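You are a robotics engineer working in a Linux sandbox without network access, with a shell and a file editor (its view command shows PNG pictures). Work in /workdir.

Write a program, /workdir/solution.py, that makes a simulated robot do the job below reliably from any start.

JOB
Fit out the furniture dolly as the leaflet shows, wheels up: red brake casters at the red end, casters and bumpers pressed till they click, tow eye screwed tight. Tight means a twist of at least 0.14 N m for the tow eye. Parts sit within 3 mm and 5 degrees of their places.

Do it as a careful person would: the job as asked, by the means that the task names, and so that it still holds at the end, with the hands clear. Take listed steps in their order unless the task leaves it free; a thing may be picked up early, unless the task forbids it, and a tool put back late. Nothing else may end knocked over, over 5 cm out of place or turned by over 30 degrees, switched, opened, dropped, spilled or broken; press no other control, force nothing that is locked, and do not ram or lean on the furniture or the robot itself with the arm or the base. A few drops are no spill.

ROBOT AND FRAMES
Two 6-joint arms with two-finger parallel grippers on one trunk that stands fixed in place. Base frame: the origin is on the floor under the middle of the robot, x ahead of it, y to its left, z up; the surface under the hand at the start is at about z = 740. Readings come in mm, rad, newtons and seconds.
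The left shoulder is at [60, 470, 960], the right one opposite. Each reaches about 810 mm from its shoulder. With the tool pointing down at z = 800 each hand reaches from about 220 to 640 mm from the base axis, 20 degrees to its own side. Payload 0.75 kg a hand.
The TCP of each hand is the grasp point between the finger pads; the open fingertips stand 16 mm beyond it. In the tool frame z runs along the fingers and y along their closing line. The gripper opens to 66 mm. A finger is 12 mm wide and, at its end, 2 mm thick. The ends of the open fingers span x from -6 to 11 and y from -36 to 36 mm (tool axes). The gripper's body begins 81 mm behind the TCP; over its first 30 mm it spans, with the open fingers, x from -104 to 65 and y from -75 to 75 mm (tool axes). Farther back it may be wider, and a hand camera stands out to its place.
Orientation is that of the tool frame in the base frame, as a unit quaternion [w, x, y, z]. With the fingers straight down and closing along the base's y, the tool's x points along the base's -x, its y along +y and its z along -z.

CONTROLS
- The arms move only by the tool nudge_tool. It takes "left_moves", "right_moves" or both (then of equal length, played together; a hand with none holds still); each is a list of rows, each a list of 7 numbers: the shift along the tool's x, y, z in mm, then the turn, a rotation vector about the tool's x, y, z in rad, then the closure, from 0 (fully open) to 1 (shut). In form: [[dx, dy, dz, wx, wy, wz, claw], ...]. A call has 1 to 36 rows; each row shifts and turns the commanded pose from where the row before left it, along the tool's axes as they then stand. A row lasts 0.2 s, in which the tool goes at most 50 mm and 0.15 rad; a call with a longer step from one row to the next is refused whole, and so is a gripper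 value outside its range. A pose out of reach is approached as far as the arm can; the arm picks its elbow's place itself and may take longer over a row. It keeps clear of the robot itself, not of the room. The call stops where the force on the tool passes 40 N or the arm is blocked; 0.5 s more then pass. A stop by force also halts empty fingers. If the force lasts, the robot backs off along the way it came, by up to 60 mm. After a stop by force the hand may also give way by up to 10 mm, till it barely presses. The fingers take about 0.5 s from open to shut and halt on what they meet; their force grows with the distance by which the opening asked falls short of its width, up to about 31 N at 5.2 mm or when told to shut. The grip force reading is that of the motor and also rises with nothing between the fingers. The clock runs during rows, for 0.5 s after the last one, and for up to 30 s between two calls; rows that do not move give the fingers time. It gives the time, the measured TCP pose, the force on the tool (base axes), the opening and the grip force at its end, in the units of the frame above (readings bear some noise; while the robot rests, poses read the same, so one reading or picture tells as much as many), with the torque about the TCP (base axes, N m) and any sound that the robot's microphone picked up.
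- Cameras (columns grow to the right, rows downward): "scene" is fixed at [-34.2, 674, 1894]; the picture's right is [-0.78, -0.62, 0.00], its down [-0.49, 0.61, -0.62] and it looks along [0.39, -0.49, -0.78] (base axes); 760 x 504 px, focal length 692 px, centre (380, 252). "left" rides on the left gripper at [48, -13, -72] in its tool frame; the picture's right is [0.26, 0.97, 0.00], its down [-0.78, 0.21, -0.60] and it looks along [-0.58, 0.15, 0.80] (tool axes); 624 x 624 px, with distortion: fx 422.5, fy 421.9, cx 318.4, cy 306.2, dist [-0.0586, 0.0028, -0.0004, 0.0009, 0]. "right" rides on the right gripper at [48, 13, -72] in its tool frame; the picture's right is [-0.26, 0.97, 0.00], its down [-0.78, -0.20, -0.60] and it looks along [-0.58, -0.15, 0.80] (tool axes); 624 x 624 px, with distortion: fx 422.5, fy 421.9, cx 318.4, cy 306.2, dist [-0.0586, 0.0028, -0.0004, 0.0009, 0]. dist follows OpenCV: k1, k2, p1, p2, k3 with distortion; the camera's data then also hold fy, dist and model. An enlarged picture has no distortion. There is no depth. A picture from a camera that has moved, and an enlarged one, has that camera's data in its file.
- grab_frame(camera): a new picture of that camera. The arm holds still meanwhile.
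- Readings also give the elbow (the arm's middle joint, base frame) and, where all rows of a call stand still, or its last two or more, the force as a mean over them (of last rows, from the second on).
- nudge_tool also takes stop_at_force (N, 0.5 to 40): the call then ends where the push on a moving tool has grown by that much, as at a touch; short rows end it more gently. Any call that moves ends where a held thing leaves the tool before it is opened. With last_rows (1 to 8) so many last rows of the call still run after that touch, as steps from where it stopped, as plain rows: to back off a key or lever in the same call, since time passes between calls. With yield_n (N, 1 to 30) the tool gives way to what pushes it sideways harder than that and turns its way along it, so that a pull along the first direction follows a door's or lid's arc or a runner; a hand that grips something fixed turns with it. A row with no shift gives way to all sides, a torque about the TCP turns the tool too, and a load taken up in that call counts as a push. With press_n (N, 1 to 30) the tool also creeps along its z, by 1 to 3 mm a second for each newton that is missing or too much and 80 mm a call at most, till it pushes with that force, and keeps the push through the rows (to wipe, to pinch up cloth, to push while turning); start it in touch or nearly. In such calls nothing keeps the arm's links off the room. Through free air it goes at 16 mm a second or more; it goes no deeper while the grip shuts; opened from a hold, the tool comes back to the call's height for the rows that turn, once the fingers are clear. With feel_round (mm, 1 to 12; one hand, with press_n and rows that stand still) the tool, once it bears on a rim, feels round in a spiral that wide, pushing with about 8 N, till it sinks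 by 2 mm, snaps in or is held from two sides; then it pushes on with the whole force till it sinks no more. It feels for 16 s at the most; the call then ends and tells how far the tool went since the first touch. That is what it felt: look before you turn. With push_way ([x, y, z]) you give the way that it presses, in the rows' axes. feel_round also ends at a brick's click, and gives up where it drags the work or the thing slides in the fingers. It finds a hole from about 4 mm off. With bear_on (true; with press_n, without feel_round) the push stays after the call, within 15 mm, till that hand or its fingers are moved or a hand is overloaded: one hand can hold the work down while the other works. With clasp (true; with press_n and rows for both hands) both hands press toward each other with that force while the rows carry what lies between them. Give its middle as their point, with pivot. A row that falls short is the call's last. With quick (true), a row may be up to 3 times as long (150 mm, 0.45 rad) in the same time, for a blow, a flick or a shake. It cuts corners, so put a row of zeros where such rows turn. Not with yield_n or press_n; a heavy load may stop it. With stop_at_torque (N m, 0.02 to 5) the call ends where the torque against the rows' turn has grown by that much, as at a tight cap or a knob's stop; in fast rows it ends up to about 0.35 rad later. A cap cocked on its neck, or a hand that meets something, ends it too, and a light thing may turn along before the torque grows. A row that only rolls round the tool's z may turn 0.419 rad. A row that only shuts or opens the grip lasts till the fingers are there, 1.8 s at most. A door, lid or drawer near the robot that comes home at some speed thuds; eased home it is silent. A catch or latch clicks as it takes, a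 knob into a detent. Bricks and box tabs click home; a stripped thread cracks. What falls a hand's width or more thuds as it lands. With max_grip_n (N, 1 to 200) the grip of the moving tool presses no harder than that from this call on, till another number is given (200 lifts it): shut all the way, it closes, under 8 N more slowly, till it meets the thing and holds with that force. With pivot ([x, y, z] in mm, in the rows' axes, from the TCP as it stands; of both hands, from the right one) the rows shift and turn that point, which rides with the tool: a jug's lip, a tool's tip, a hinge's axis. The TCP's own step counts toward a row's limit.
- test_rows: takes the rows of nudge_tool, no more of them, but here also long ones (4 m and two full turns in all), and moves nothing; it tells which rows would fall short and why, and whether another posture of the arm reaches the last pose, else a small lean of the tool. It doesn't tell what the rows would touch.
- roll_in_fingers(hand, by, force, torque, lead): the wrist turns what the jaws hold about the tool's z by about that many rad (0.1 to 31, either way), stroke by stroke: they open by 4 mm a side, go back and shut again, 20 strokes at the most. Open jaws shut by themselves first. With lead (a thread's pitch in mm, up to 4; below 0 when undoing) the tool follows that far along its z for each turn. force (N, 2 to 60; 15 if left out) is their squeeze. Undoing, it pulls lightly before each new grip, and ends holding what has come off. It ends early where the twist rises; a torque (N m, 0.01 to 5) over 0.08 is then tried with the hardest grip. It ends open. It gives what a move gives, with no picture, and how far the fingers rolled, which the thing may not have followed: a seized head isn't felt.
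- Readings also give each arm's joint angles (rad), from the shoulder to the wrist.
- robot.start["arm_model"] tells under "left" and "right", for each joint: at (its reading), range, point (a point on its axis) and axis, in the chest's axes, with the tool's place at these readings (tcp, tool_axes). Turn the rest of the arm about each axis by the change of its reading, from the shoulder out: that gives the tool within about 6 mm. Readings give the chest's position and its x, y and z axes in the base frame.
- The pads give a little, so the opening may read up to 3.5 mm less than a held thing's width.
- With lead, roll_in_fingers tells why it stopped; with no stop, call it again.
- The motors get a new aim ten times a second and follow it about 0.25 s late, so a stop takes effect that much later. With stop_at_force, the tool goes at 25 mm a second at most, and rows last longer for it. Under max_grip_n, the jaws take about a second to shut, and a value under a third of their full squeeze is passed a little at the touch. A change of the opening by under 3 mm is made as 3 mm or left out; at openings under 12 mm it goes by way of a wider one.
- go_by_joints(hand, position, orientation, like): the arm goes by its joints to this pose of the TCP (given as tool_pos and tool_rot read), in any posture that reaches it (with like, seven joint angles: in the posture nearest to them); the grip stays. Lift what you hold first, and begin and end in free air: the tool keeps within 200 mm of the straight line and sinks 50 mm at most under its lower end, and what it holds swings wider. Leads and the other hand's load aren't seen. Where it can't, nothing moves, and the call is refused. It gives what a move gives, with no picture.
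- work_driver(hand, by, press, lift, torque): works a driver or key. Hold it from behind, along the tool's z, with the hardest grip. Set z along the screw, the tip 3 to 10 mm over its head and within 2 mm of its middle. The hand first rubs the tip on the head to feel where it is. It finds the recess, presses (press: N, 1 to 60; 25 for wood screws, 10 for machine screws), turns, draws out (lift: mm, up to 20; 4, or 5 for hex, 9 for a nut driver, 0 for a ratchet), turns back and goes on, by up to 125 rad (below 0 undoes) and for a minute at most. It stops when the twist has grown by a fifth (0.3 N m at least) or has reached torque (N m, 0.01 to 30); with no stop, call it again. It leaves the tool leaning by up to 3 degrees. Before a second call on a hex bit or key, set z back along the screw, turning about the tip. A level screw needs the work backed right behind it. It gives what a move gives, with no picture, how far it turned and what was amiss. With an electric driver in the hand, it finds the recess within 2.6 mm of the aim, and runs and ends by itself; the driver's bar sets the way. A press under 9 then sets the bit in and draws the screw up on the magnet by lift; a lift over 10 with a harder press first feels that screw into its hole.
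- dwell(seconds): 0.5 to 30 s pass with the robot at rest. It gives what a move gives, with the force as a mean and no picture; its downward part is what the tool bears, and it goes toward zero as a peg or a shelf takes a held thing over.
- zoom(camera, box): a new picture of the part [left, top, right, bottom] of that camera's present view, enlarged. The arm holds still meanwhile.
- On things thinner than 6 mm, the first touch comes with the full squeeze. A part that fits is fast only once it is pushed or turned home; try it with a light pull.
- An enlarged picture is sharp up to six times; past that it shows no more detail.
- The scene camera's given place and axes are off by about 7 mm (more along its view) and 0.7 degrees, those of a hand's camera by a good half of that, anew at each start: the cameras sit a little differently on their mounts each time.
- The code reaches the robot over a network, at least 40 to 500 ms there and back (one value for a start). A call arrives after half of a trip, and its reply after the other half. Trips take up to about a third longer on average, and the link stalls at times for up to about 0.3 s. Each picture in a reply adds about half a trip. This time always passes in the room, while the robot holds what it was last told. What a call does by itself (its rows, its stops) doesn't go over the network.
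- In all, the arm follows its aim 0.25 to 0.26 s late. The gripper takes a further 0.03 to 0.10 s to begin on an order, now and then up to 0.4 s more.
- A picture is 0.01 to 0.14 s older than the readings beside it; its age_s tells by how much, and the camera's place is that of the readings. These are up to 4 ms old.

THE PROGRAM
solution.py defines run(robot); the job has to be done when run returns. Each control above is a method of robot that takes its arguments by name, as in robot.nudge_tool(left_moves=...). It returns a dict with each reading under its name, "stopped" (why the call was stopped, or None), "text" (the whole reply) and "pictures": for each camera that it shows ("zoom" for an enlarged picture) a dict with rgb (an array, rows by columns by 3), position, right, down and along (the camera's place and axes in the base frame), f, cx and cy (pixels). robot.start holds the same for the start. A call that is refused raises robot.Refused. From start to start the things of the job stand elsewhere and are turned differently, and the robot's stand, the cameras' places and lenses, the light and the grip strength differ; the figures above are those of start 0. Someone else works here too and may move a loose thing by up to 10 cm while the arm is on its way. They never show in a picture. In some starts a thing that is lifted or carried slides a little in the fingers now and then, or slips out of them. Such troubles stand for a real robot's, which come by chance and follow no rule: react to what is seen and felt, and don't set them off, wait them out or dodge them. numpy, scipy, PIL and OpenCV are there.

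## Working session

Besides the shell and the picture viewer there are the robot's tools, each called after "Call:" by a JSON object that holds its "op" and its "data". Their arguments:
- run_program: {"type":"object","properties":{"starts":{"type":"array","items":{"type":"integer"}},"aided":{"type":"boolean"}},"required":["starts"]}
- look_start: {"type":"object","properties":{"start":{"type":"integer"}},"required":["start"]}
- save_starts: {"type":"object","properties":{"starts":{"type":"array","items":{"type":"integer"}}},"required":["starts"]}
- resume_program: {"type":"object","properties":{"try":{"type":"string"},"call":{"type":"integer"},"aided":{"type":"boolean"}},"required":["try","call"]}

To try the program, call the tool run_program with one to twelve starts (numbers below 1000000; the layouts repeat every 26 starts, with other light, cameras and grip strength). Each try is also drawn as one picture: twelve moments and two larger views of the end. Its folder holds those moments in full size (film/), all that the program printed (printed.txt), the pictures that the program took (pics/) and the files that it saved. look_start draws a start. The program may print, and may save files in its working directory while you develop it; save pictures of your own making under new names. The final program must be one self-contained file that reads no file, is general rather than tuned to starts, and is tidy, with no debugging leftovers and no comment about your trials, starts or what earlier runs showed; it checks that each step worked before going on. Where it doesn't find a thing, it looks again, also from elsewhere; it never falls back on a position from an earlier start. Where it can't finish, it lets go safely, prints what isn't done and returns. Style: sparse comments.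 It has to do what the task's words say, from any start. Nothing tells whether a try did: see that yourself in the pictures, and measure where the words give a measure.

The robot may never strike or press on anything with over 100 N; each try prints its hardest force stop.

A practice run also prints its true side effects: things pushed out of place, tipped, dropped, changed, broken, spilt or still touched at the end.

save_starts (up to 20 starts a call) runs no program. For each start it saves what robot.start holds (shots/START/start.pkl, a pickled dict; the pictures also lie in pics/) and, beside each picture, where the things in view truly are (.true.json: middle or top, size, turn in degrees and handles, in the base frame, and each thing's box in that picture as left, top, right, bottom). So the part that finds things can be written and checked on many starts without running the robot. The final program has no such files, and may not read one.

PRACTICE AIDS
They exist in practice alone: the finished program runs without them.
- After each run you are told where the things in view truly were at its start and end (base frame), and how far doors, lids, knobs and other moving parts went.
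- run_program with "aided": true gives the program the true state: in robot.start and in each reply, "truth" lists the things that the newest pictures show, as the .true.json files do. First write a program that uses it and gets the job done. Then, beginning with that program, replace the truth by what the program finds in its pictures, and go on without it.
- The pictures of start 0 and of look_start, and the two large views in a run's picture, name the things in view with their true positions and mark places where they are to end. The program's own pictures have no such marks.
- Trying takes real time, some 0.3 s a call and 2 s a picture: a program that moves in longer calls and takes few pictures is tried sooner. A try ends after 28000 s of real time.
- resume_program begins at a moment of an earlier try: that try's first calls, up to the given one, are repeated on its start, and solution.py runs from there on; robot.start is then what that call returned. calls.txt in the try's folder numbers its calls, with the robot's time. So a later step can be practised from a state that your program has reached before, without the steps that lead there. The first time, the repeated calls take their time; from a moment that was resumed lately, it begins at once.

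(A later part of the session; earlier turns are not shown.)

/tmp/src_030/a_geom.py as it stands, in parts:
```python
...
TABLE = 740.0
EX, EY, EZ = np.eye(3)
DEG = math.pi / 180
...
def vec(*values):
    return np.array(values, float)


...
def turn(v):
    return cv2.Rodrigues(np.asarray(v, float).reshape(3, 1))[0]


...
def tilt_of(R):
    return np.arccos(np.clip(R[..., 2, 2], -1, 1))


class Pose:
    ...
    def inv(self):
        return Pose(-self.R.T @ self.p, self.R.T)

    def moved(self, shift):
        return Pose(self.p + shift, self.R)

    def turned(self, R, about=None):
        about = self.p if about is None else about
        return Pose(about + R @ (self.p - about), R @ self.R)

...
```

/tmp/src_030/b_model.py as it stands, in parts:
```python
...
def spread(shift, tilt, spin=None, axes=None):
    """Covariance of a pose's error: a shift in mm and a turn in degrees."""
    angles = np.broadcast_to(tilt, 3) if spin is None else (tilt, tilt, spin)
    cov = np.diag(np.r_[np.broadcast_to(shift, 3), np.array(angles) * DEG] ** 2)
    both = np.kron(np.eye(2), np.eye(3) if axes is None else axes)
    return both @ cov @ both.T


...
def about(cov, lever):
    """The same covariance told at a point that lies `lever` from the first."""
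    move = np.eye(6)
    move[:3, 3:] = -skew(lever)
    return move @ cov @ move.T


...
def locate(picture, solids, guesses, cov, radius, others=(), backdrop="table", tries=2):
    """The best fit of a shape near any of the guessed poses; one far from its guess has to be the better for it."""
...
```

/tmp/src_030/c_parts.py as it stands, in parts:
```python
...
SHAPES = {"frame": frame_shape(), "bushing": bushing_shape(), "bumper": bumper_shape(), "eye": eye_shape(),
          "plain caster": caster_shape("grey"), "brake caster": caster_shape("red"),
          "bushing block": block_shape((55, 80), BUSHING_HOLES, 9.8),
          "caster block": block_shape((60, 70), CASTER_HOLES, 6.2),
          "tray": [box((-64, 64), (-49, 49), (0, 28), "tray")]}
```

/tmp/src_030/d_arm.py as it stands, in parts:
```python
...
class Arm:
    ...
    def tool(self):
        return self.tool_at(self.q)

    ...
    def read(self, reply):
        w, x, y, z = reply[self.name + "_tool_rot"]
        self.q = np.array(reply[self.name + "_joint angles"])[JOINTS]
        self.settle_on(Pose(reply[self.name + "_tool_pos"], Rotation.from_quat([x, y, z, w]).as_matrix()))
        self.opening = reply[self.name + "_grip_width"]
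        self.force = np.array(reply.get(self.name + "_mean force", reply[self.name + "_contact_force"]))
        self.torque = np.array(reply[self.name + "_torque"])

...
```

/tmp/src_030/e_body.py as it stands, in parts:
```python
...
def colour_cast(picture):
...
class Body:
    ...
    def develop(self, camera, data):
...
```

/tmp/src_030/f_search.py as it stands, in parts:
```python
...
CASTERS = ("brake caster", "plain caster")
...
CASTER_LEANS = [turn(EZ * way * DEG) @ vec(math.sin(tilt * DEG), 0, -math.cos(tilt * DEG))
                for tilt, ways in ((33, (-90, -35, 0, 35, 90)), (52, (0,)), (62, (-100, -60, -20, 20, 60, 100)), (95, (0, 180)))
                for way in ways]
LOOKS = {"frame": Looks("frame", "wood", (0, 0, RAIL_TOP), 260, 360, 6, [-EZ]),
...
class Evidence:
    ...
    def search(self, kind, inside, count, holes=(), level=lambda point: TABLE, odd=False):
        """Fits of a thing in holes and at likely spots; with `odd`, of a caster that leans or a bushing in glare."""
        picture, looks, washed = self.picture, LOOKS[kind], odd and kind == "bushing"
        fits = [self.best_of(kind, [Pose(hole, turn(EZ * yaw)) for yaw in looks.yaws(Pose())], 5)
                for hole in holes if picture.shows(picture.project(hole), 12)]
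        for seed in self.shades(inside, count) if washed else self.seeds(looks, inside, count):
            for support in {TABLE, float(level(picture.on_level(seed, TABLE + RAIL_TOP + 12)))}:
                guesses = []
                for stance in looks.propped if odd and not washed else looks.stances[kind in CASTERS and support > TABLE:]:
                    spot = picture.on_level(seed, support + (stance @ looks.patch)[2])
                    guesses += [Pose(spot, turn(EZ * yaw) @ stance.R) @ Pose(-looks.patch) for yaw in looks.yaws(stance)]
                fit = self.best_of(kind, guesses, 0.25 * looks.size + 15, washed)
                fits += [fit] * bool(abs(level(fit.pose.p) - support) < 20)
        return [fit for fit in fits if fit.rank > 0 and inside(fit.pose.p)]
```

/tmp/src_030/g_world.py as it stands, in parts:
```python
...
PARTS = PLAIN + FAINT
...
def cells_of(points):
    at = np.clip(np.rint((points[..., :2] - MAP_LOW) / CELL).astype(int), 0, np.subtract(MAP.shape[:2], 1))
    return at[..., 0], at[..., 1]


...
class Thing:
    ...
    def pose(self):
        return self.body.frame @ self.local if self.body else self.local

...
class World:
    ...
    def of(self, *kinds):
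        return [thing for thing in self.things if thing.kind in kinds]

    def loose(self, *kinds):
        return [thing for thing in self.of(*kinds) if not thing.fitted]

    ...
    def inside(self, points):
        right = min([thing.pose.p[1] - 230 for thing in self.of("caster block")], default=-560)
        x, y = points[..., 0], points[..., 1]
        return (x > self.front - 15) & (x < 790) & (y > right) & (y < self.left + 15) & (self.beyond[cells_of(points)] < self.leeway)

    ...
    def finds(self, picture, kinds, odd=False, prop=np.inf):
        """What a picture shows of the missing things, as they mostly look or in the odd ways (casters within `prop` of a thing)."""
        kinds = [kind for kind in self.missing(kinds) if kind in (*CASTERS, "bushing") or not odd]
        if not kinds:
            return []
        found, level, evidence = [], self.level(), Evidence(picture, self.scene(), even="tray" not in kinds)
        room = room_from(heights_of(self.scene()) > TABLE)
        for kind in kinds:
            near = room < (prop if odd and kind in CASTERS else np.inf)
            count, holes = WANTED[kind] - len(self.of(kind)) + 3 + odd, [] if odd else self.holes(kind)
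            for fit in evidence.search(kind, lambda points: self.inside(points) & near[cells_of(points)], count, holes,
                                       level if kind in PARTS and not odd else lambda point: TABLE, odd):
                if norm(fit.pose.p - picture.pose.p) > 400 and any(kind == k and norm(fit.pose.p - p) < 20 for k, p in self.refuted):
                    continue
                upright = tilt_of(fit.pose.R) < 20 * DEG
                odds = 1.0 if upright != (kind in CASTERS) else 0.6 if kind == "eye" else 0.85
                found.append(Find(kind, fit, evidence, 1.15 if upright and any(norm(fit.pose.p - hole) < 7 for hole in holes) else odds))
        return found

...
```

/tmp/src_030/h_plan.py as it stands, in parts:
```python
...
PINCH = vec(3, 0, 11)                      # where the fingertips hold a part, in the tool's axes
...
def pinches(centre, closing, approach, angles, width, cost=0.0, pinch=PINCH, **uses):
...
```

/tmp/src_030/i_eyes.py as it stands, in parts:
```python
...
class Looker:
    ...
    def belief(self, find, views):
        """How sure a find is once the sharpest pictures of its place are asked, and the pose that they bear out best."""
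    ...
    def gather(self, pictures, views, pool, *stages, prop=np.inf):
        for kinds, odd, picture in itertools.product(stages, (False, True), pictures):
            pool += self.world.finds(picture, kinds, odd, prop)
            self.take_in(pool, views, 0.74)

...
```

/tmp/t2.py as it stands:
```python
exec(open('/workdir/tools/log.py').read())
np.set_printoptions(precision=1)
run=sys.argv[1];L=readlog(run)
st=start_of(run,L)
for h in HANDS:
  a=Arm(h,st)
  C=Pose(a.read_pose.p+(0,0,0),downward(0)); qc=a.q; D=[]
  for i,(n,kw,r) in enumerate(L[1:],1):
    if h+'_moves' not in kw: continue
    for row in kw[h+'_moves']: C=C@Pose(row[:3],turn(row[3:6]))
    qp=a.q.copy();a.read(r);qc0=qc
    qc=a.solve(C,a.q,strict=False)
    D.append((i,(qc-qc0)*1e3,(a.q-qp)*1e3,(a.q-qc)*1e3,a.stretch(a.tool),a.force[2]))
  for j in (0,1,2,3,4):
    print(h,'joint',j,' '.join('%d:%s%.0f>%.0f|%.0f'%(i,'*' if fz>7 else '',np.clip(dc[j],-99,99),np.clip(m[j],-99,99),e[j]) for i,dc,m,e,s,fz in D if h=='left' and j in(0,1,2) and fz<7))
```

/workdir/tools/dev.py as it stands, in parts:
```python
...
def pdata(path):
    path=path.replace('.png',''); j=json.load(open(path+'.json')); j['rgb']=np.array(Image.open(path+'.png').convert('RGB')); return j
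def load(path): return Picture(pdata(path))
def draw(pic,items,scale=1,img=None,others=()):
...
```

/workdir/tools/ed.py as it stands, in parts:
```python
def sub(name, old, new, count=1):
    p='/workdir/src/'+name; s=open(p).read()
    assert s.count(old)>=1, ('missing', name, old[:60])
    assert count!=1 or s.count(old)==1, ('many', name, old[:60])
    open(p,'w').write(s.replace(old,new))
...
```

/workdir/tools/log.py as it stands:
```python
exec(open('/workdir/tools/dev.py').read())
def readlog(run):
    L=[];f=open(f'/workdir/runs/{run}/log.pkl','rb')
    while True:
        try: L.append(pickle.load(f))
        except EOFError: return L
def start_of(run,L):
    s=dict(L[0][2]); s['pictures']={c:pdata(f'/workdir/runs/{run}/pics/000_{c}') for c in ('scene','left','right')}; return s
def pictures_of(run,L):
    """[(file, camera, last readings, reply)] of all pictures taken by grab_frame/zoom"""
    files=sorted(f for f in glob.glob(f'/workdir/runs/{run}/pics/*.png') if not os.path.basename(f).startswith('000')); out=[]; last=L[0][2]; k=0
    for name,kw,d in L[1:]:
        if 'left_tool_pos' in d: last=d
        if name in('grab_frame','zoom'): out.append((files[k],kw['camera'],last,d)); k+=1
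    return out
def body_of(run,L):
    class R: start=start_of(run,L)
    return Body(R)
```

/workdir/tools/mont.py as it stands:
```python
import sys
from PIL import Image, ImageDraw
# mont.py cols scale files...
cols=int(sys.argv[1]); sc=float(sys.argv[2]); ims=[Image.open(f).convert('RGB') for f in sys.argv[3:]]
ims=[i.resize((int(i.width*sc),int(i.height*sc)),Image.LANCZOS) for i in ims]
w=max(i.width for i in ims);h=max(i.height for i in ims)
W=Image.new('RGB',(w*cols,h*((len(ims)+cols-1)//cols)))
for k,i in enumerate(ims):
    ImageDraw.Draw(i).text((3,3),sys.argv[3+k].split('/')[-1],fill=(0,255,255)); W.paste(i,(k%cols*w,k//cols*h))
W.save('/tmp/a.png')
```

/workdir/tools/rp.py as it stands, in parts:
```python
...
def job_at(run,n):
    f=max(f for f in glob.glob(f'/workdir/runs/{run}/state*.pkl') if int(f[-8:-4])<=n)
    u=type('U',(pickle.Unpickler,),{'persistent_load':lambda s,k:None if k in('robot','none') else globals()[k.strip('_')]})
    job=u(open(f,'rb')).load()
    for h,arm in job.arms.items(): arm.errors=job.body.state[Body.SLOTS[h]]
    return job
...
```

```bash
cd /workdir; cat > /tmp/q8.py <<'E'
exec(open('/workdir/tools/dev.py').read())
D='/workdir/runs/030_start233/pics/'
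out=[]
for name,side in (('660_right',1),('664_right',1),('666_right',1),('668_right',1),('682_right',1),('776_left',-1),('779_left',-1),('782_left',-1)):
    pic=load(D+name)
    right,down,along=((-.26,.97,0),(-.78,-.2,-.6),(-.58,-.15,.8)) if side>0 else ((.26,.97,0),(-.78,.21,-.6),(-.58,.15,.8))
    u,_,v=np.linalg.svd(np.array([right,down,along]).T); tool=pic.pose@Pose((48,13*side,-72),u@v).inv()
    res=[]
    for g in pinches(vec(2,0,24),EY,-EZ,range(-100,101,10),25.3):
        exp=tool@g.tool.inv()
        if name in('660_right','682_right'): exp=exp.moved(-16*EZ if name[1]=='6' else -30*EZ+tool.R[:,2]*18)
        if (tool.R.T@exp.R[:,2])[0]>0.2: continue
        cov=about(spread((6,4,6),(4,10,4),axes=tool.R),exp.p-tool@PINCH)
        f=locate(pic,SHAPES['plain caster'],[exp],cov,45,(),None,tries=2); res.append(f)
    f=max(res,key=weight_of); rel=f.pose.inv()@tool
    print(name,'tool',np.round(tool.p),'lean',round(math.degrees(math.acos(-tool.R[2,2]))),'score %.2f'%f.score,round(f.count),'tilt',round(tilt_of(f.pose.R)/DEG),'grip angle',round(math.degrees(math.atan2(-rel.R[2,0],-rel.R[2,2]))),'wheel side',np.sign(rel.R[0,0]),'pinch',np.round(rel@PINCH),'tip',np.round(f.pose@(-30*EZ)),flush=True)
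    out.append(cv2.resize(draw(pic,[(SHAPES['plain caster'],f.pose)])[...,::-1],(360,360),interpolation=cv2.INTER_AREA))
cv2.imwrite('/tmp/a.png',np.vstack([np.hstack(out[:4]),np.hstack(out[4:])]))
E
timeout 200 python3 /tmp/q8.py
```

```text
660_right tool [ 428. -307.  813.] lean 9 score 0.78 176 tilt 99 grip angle 102 wheel side -1.0 pinch [16. -2. 22.] tip [ 422. -251.  794.]
664_right tool [ 428. -306.  834.] lean 12 score 0.69 157 tilt 101 grip angle 107 wheel side -1.0 pinch [ 1. -4. 22.] tip [ 418. -253.  831.]
666_right tool [382. 111. 882.] lean 36 score 0.61 137 tilt 70 grip angle 106 wheel side -1.0 pinch [ 0. -4. 22.] tip [370.  68. 853.]
668_right tool [419. 116. 871.] lean 39 score 0.61 159 tilt 53 grip angle 91 wheel side -1.0 pinch [ 1. -4. 25.] tip [409.  78. 827.]
682_right tool [414.  97. 860.] lean 35 score 0.54 99 tilt 59 grip angle 94 wheel side 1.0 pinch [-40.   6.  36.] tip [408.  65. 781.]
776_left tool [423. 119. 885.] lean 28 score 0.49 142 tilt 73 grip angle 101 wheel side -1.0 pinch [ 4.  2. 34.] tip [378.  81. 851.]
779_left tool [419. 118. 870.] lean 28 score 0.71 174 tilt 29 grip angle 57 wheel side -1.0 pinch [ 1. -3. 25.] tip [396. 105. 811.]
782_left tool [424. 122. 867.] lean 37 score 0.50 135 tilt 33 grip angle 69 wheel side -1.0 pinch [ 4. -2. 23.] tip [401. 106. 815.]
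```

View /tmp/a.png

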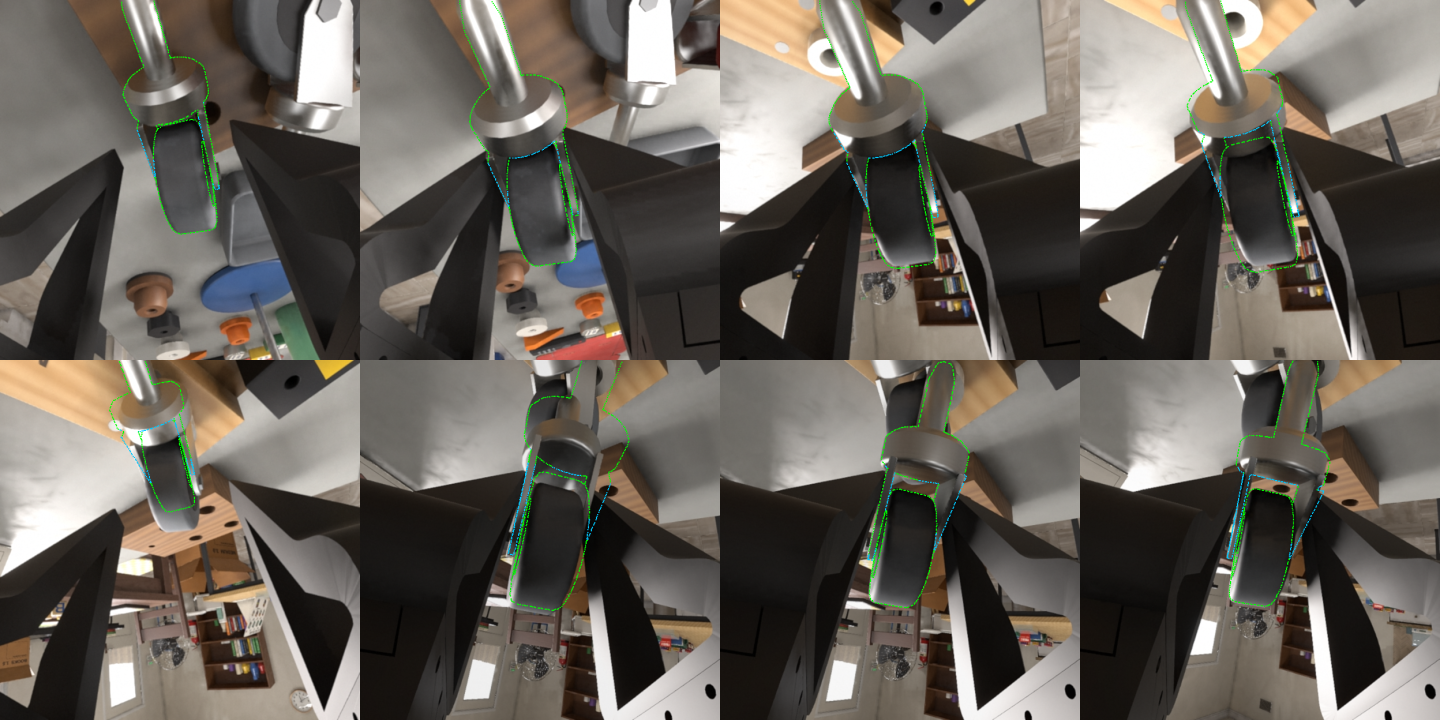

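```bash
cd /workdir; cat > /tmp/q9.py <<'E'
exec(open('/workdir/tools/dev.py').read())
D='/workdir/runs/030_start233/pics/'
for name,side in (('664_right',1),('666_right',1),('668_right',1)):
    pic=load(D+name)
    right,down,along=((-.26,.97,0),(-.78,-.2,-.6),(-.58,-.15,.8))
    u,_,v=np.linalg.svd(np.array([right,down,along]).T); tool=pic.pose@Pose((48,13*side,-72),u@v).inv()
    pinch,axes=tool@PINCH,tool.R
    for g in pinches(vec(2,-3,24),EY,-EZ,(38,-38),25.3):
        exp=tool@g.tool.inv()
        if (tool.R.T@exp.R[:,2])[0]>0.2: continue
        line=[]
        for shift,pitch,pitches in ((1.5,3,(0,)),(3,5,(0,-7,7)),(6,12,range(-35,36,7)),(6,12,[s*a for a in range(42,85,7) for s in (1,-1)])):
            cov=about(spread((shift,.6,shift),(1.2,pitch,1.2),axes=axes),exp.p-pinch)
            f=locate(pic,SHAPES['plain caster'],[exp.turned(turn(axes[:,1]*a*DEG),pinch) for a in pitches],cov,8*shift,(),None,tries=1+len(pitches)//3)
            rel=f.pose.inv()@tool
            line.append('%.2f@%d'%(f.score,math.degrees(math.atan2(-rel.R[2,0],-rel.R[2,2]))))
        print(name,np.sign(g.tool.R[0,0]),line,flush=True)
E
timeout 100 python3 /tmp/q9.py; grep -h -i "load\|held" runs/029_start2[035]/trace.txt | grep -i caster | head -8; grep -n "check_load\|locate" exp/trace.py | head
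```

```text
664_right 1.0 ['0.40@38', '0.44@44', '0.44@44', '0.50@122']
664_right -1.0 ['0.28@39', '0.55@44', '0.52@51', '0.47@92']
666_right 1.0 ['0.44@38', '0.41@29', '0.48@68', '0.61@105']
666_right -1.0 ['0.26@37', '0.51@33', '0.49@39', '0.51@79']
668_right 1.0 ['0.42@36', '0.42@30', '0.43@69', '0.60@93']
668_right -1.0 ['0.32@39', '0.54@44', '0.49@70', '0.48@80']
66:_locate = locate; FITS = []
67:def locate(picture, solids, guesses, *a, **k):
68:    fit = _locate(picture, solids, guesses, *a, **k); kind = _NAME.get(id(solids))
```

```bash
cd /workdir; python3 - <<'E'
import glob,json,os,numpy as np
calls=[l.split() for l in open('runs/030_start233/calls.txt')]
pics=sorted((f for f in glob.glob('runs/030_start233/pics/*.png') if not os.path.basename(f).startswith('000')),key=lambda f:int(os.path.basename(f).split('_')[0]))
ns=[c for c in calls if c[3] in('grab_frame','zoom')]
sel=[(c,f) for c,f in zip(ns,pics) if 515<int(c[0])<562][-15:]
print([(c[0],c[1],os.path.basename(f)) for c,f in sel])
os.system('python3 tools/mont.py 5 0.4 '+' '.join(f for c,f in sel))
E
```

```text
[('517', '1184.8', '565_right.png'), ('519', '1190.3', '567_right.png'), ('521', '1192.1', '569_right.png'), ('534', '1211.2', '582_right.png'), ('536', '1215.0', '584_right.png'), ('540', '1219.1', '588_right.png'), ('545', '1227.1', '593_right.png'), ('547', '1246.5', '596_scene.png'), ('548', '1246.6', '597_zoom.png'), ('549', '1246.7', '598_zoom.png'), ('550', '1246.9', '599_zoom.png'), ('552', '1281.3', '601_right.png'), ('555', '1302.5', '604_left.png'), ('558', '1320.8', '608_right.png'), ('560', '1336.8', '610_right.png')]
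```

View /tmp/a.png

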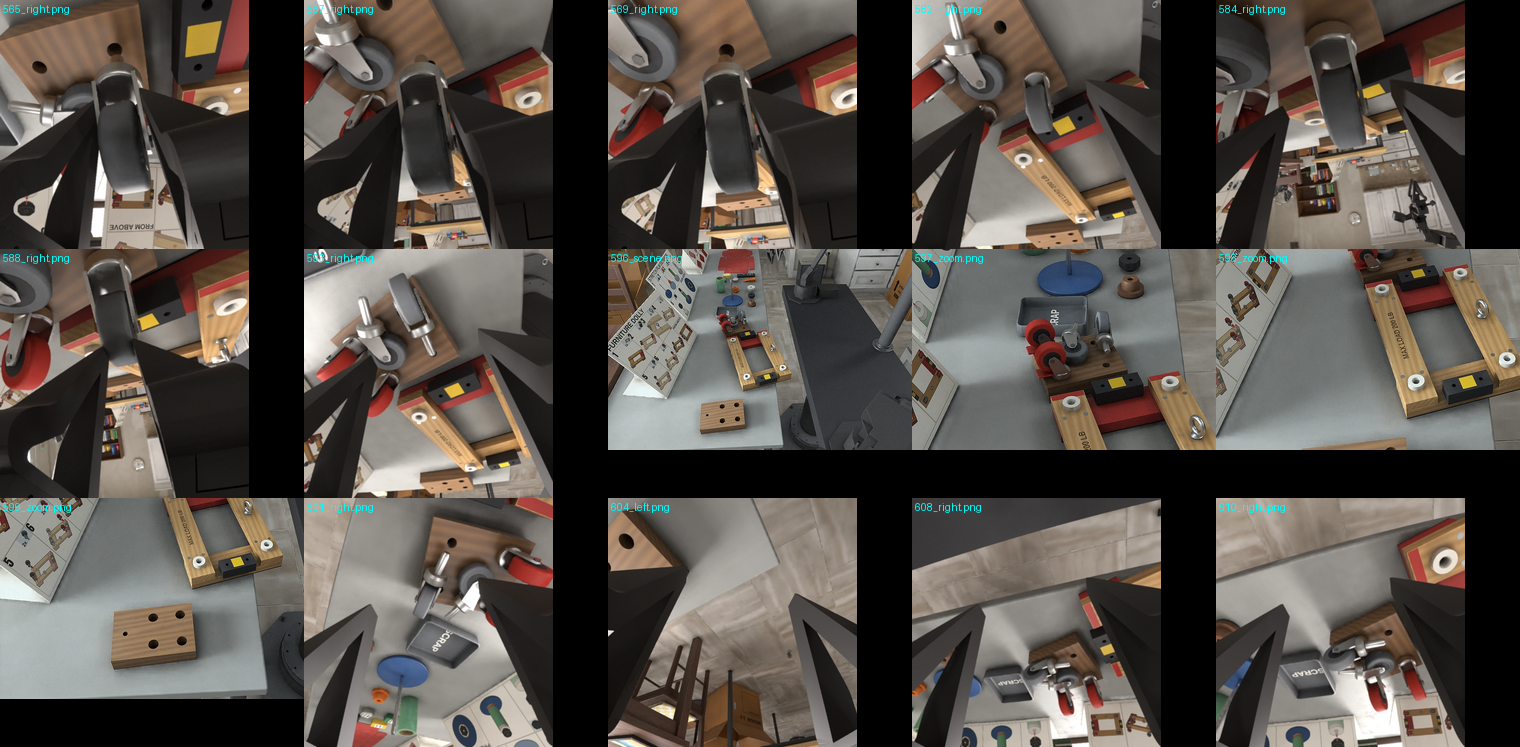

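```bash
cd /workdir; cat > /tmp/e7.py <<'E'
exec(open('/workdir/tools/ed.py').read())
sub('f_search.py',"""for tilt, ways in ((33, (-90, -35, 0, 35, 90)), (52, (0,)), (62, (-100, -60, -20, 20, 60, 100)), (95, (0, 180)))
                for way in ways]""","""for tilt, ways in ((33, (-90, -35, 0, 35, 90)), (62, (-100, -60, -20, 20, 60, 100)), (52, (0,)), (95, (0, 180)))
                for way in ways]           # in the last three a caster needs no prop""")
sub('f_search.py',"""                guesses = []
                for stance in looks.propped if odd and not washed else looks.stances[kind in CASTERS and support > TABLE:]:""",
"""                guesses, raised = [], kind in CASTERS and support > TABLE
                for stance in looks.propped[-3 * raised:] if odd and not washed else looks.stances[raised:]:""")
sub('g_world.py',"""            for fit in evidence.search(kind, lambda points: self.inside(points) & near[cells_of(points)], count, holes,
                                       level if kind in PARTS and not odd else lambda point: TABLE, odd):""",
"""            on_top = kind in CASTERS and prop == np.inf if odd else kind in PARTS
            for fit in evidence.search(kind, lambda points: self.inside(points) & near[cells_of(points)], count, holes,
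                                       level if on_top else lambda point: TABLE, odd):""")
E
python3 /tmp/e7.py; cat > /tmp/q10.py <<'E'
exec(open('/tmp/d1.py').read())
import time
D='/workdir/runs/030_start233/pics/'
job=job_at('029_start25',45); w=job.world
w.things=[t for t in w.things if t.kind in('caster block','tray','brake caster')]
job.body.state[Body.SLOTS['frame']]=(370,-30,-68*DEG)
block=w.of('caster block')[0]; print(np.round(block.pose.p),round(block.pose.yaw/DEG))
views,pool=[],[]
for name in sys.argv[1:]:
    pic=job.body.develop('right',pdata(D+name)); pic.pose=pic.given
    pic.rgb=load(D+name).rgb/colour_cast(load(D+'000_right')); pic.hidden=ndimage.binary_dilation(job.body.develop('right',pdata(D+name)).hidden,iterations=6)
    f=locate(pic,SHAPES['caster block'],[block.pose],about(spread(6,3),block.pose.p-pic.pose.p),70,[(SHAPES[t.kind],t.pose) for t in w.things if t is not block],tries=4)
    pic.pose=block.pose@f.pose.inv()@pic.pose; t=time.time()
    views.append(pic); job.gather([pic],views,pool,['plain caster'])
    print(name,'block %.2f'%f.score,'%.0fs'%(time.time()-t),[(np.round(x.middle).tolist(),round(x.quality,2),round(job.belief(x,views)[0],2),round(tilt_of(x.fit.pose.R)/DEG)) for x in pool],'|',[(np.round(t.middle).tolist(),round(tilt_of(t.pose.R)/DEG)) for t in w.loose('plain caster')],flush=True)
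ims=[cv2.resize(draw(p,[(SHAPES[t.kind],t.pose) for t in w.things]+[(SHAPES['plain caster'],x.fit.pose,(255,0,255)) for x in sorted(pool,key=lambda x:-job.belief(x,views)[0])[:2]])[...,::-1],(480,480),interpolation=cv2.INTER_AREA) for p in views[:3]]
cv2.imwrite('/tmp/a.png',np.hstack(ims))
E
timeout 200 python3 /tmp/q10.py 593_right 601_right 658_right 610_right 619_right
```

```text
Traceback (most recent call last):
  File "/tmp/q10.py", line 4, in <module>
    job=job_at('029_start25',45); w=job.world
  File "<string>", line 5, in job_at
ValueError: max() iterable argument is empty
```

View /tmp/a.png

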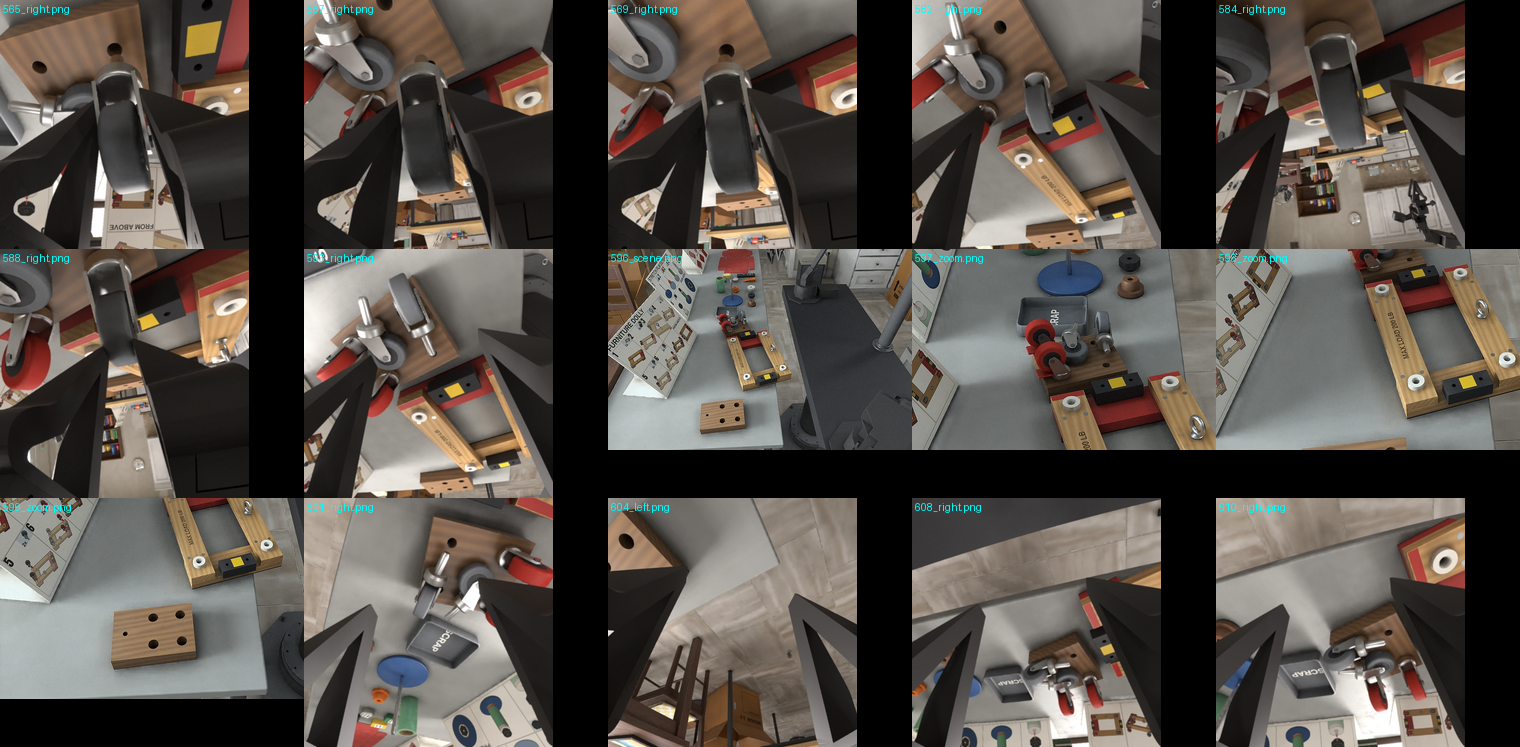

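```bash
cd /workdir; N=$(ls runs/029_start25/state*.pkl | head -1 | grep -o '[0-9]\{4\}' | tail -1 | sed 's/^0*//'); sed -i "s/job_at('029_start25',45)/job_at('029_start25',$N)/" /tmp/q10.py; timeout 200 python3 /tmp/q10.py 593_right 601_right 658_right 610_right 619_right
```

```text
[ 479. -261.  738.] 106
593_right block 0.59 17s [([286.0, -270.0, 755.0], np.float64(0.32), np.float64(0.46), 58)] | []
601_right block 0.63 18s [([286.0, -270.0, 755.0], np.float64(0.32), np.float64(0.41), 58), ([431.0, -293.0, 800.0], np.float64(0.45), np.float64(0.44), 96)] | []
658_right block 0.76 18s [([286.0, -270.0, 755.0], np.float64(0.32), np.float64(0.35), 58), ([431.0, -293.0, 800.0], np.float64(0.45), np.float64(0.37), 96), ([432.0, -297.0, 801.0], np.float64(0.6), np.float64(0.59), 102)] | [([482.0, -288.0, 788.0], 93)]
610_right block 0.77 13s [([286.0, -270.0, 755.0], np.float64(0.32), np.float64(0.28), 58), ([431.0, -293.0, 800.0], np.float64(0.45), np.float64(0.41), 96), ([432.0, -297.0, 801.0], np.float64(0.6), np.float64(0.6), 102)] | [([482.0, -288.0, 788.0], 93)]
619_right block 0.89 15s [([286.0, -270.0, 755.0], np.float64(0.32), np.float64(0.28), 58), ([431.0, -293.0, 800.0], np.float64(0.45), np.float64(0.41), 96), ([432.0, -297.0, 801.0], np.float64(0.6), np.float64(0.6), 102), ([426.0, -277.0, 802.0], np.float64(0.41), np.float64(0.37), 100)] | [([482.0, -288.0, 788.0], 93)]
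```

View /tmp/a.png

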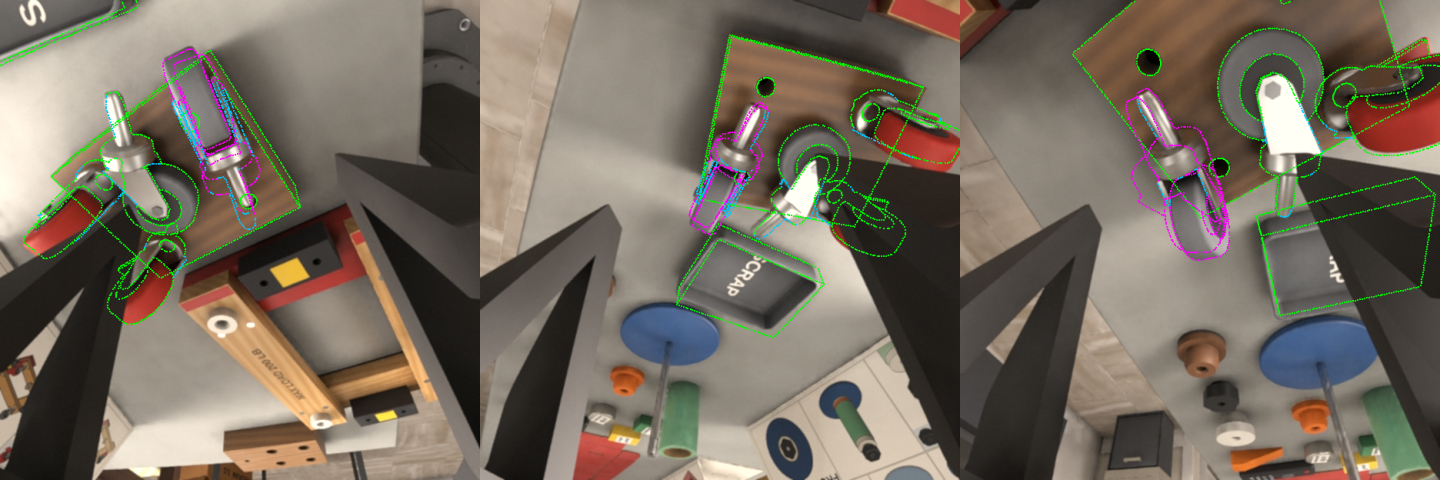

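```bash
cd /workdir; for d in runs/030_*; do echo $d $(date -r $d/calls.txt +%T) $(date -r $(ls -t $d/pics/* | head -1) +%T); done; cat src/[a-x]_*.py > solution.py; python3 -c "import solution; print('ok')"; awk 'length>150' solution.py | wc -l; rm -rf /tmp/src_031; cp -r src /tmp/src_031; timeout 100 python3 tools/t2.py 57 | cut -c1-200
```

```text
runs/030_start222 00:00:00 00:00:00
runs/030_start223 00:00:00 00:00:00
runs/030_start225 00:00:00 00:00:00
runs/030_start228 00:00:00 00:00:00
runs/030_start229 00:00:00 00:00:00
runs/030_start231 00:00:00 00:00:00
runs/030_start233 00:00:00 00:00:00
ok
0
57 cpu 71 frame 3.5 missing [] edges 296 290 extra 0 [] 
    lowest true [(0.81, 'plain caster'), (0.85, 'brake caster')] highest false [(0.42, 'bushing', [50, 0, 180]), (0.46, 'bushing', [331, 0, 79])]
```

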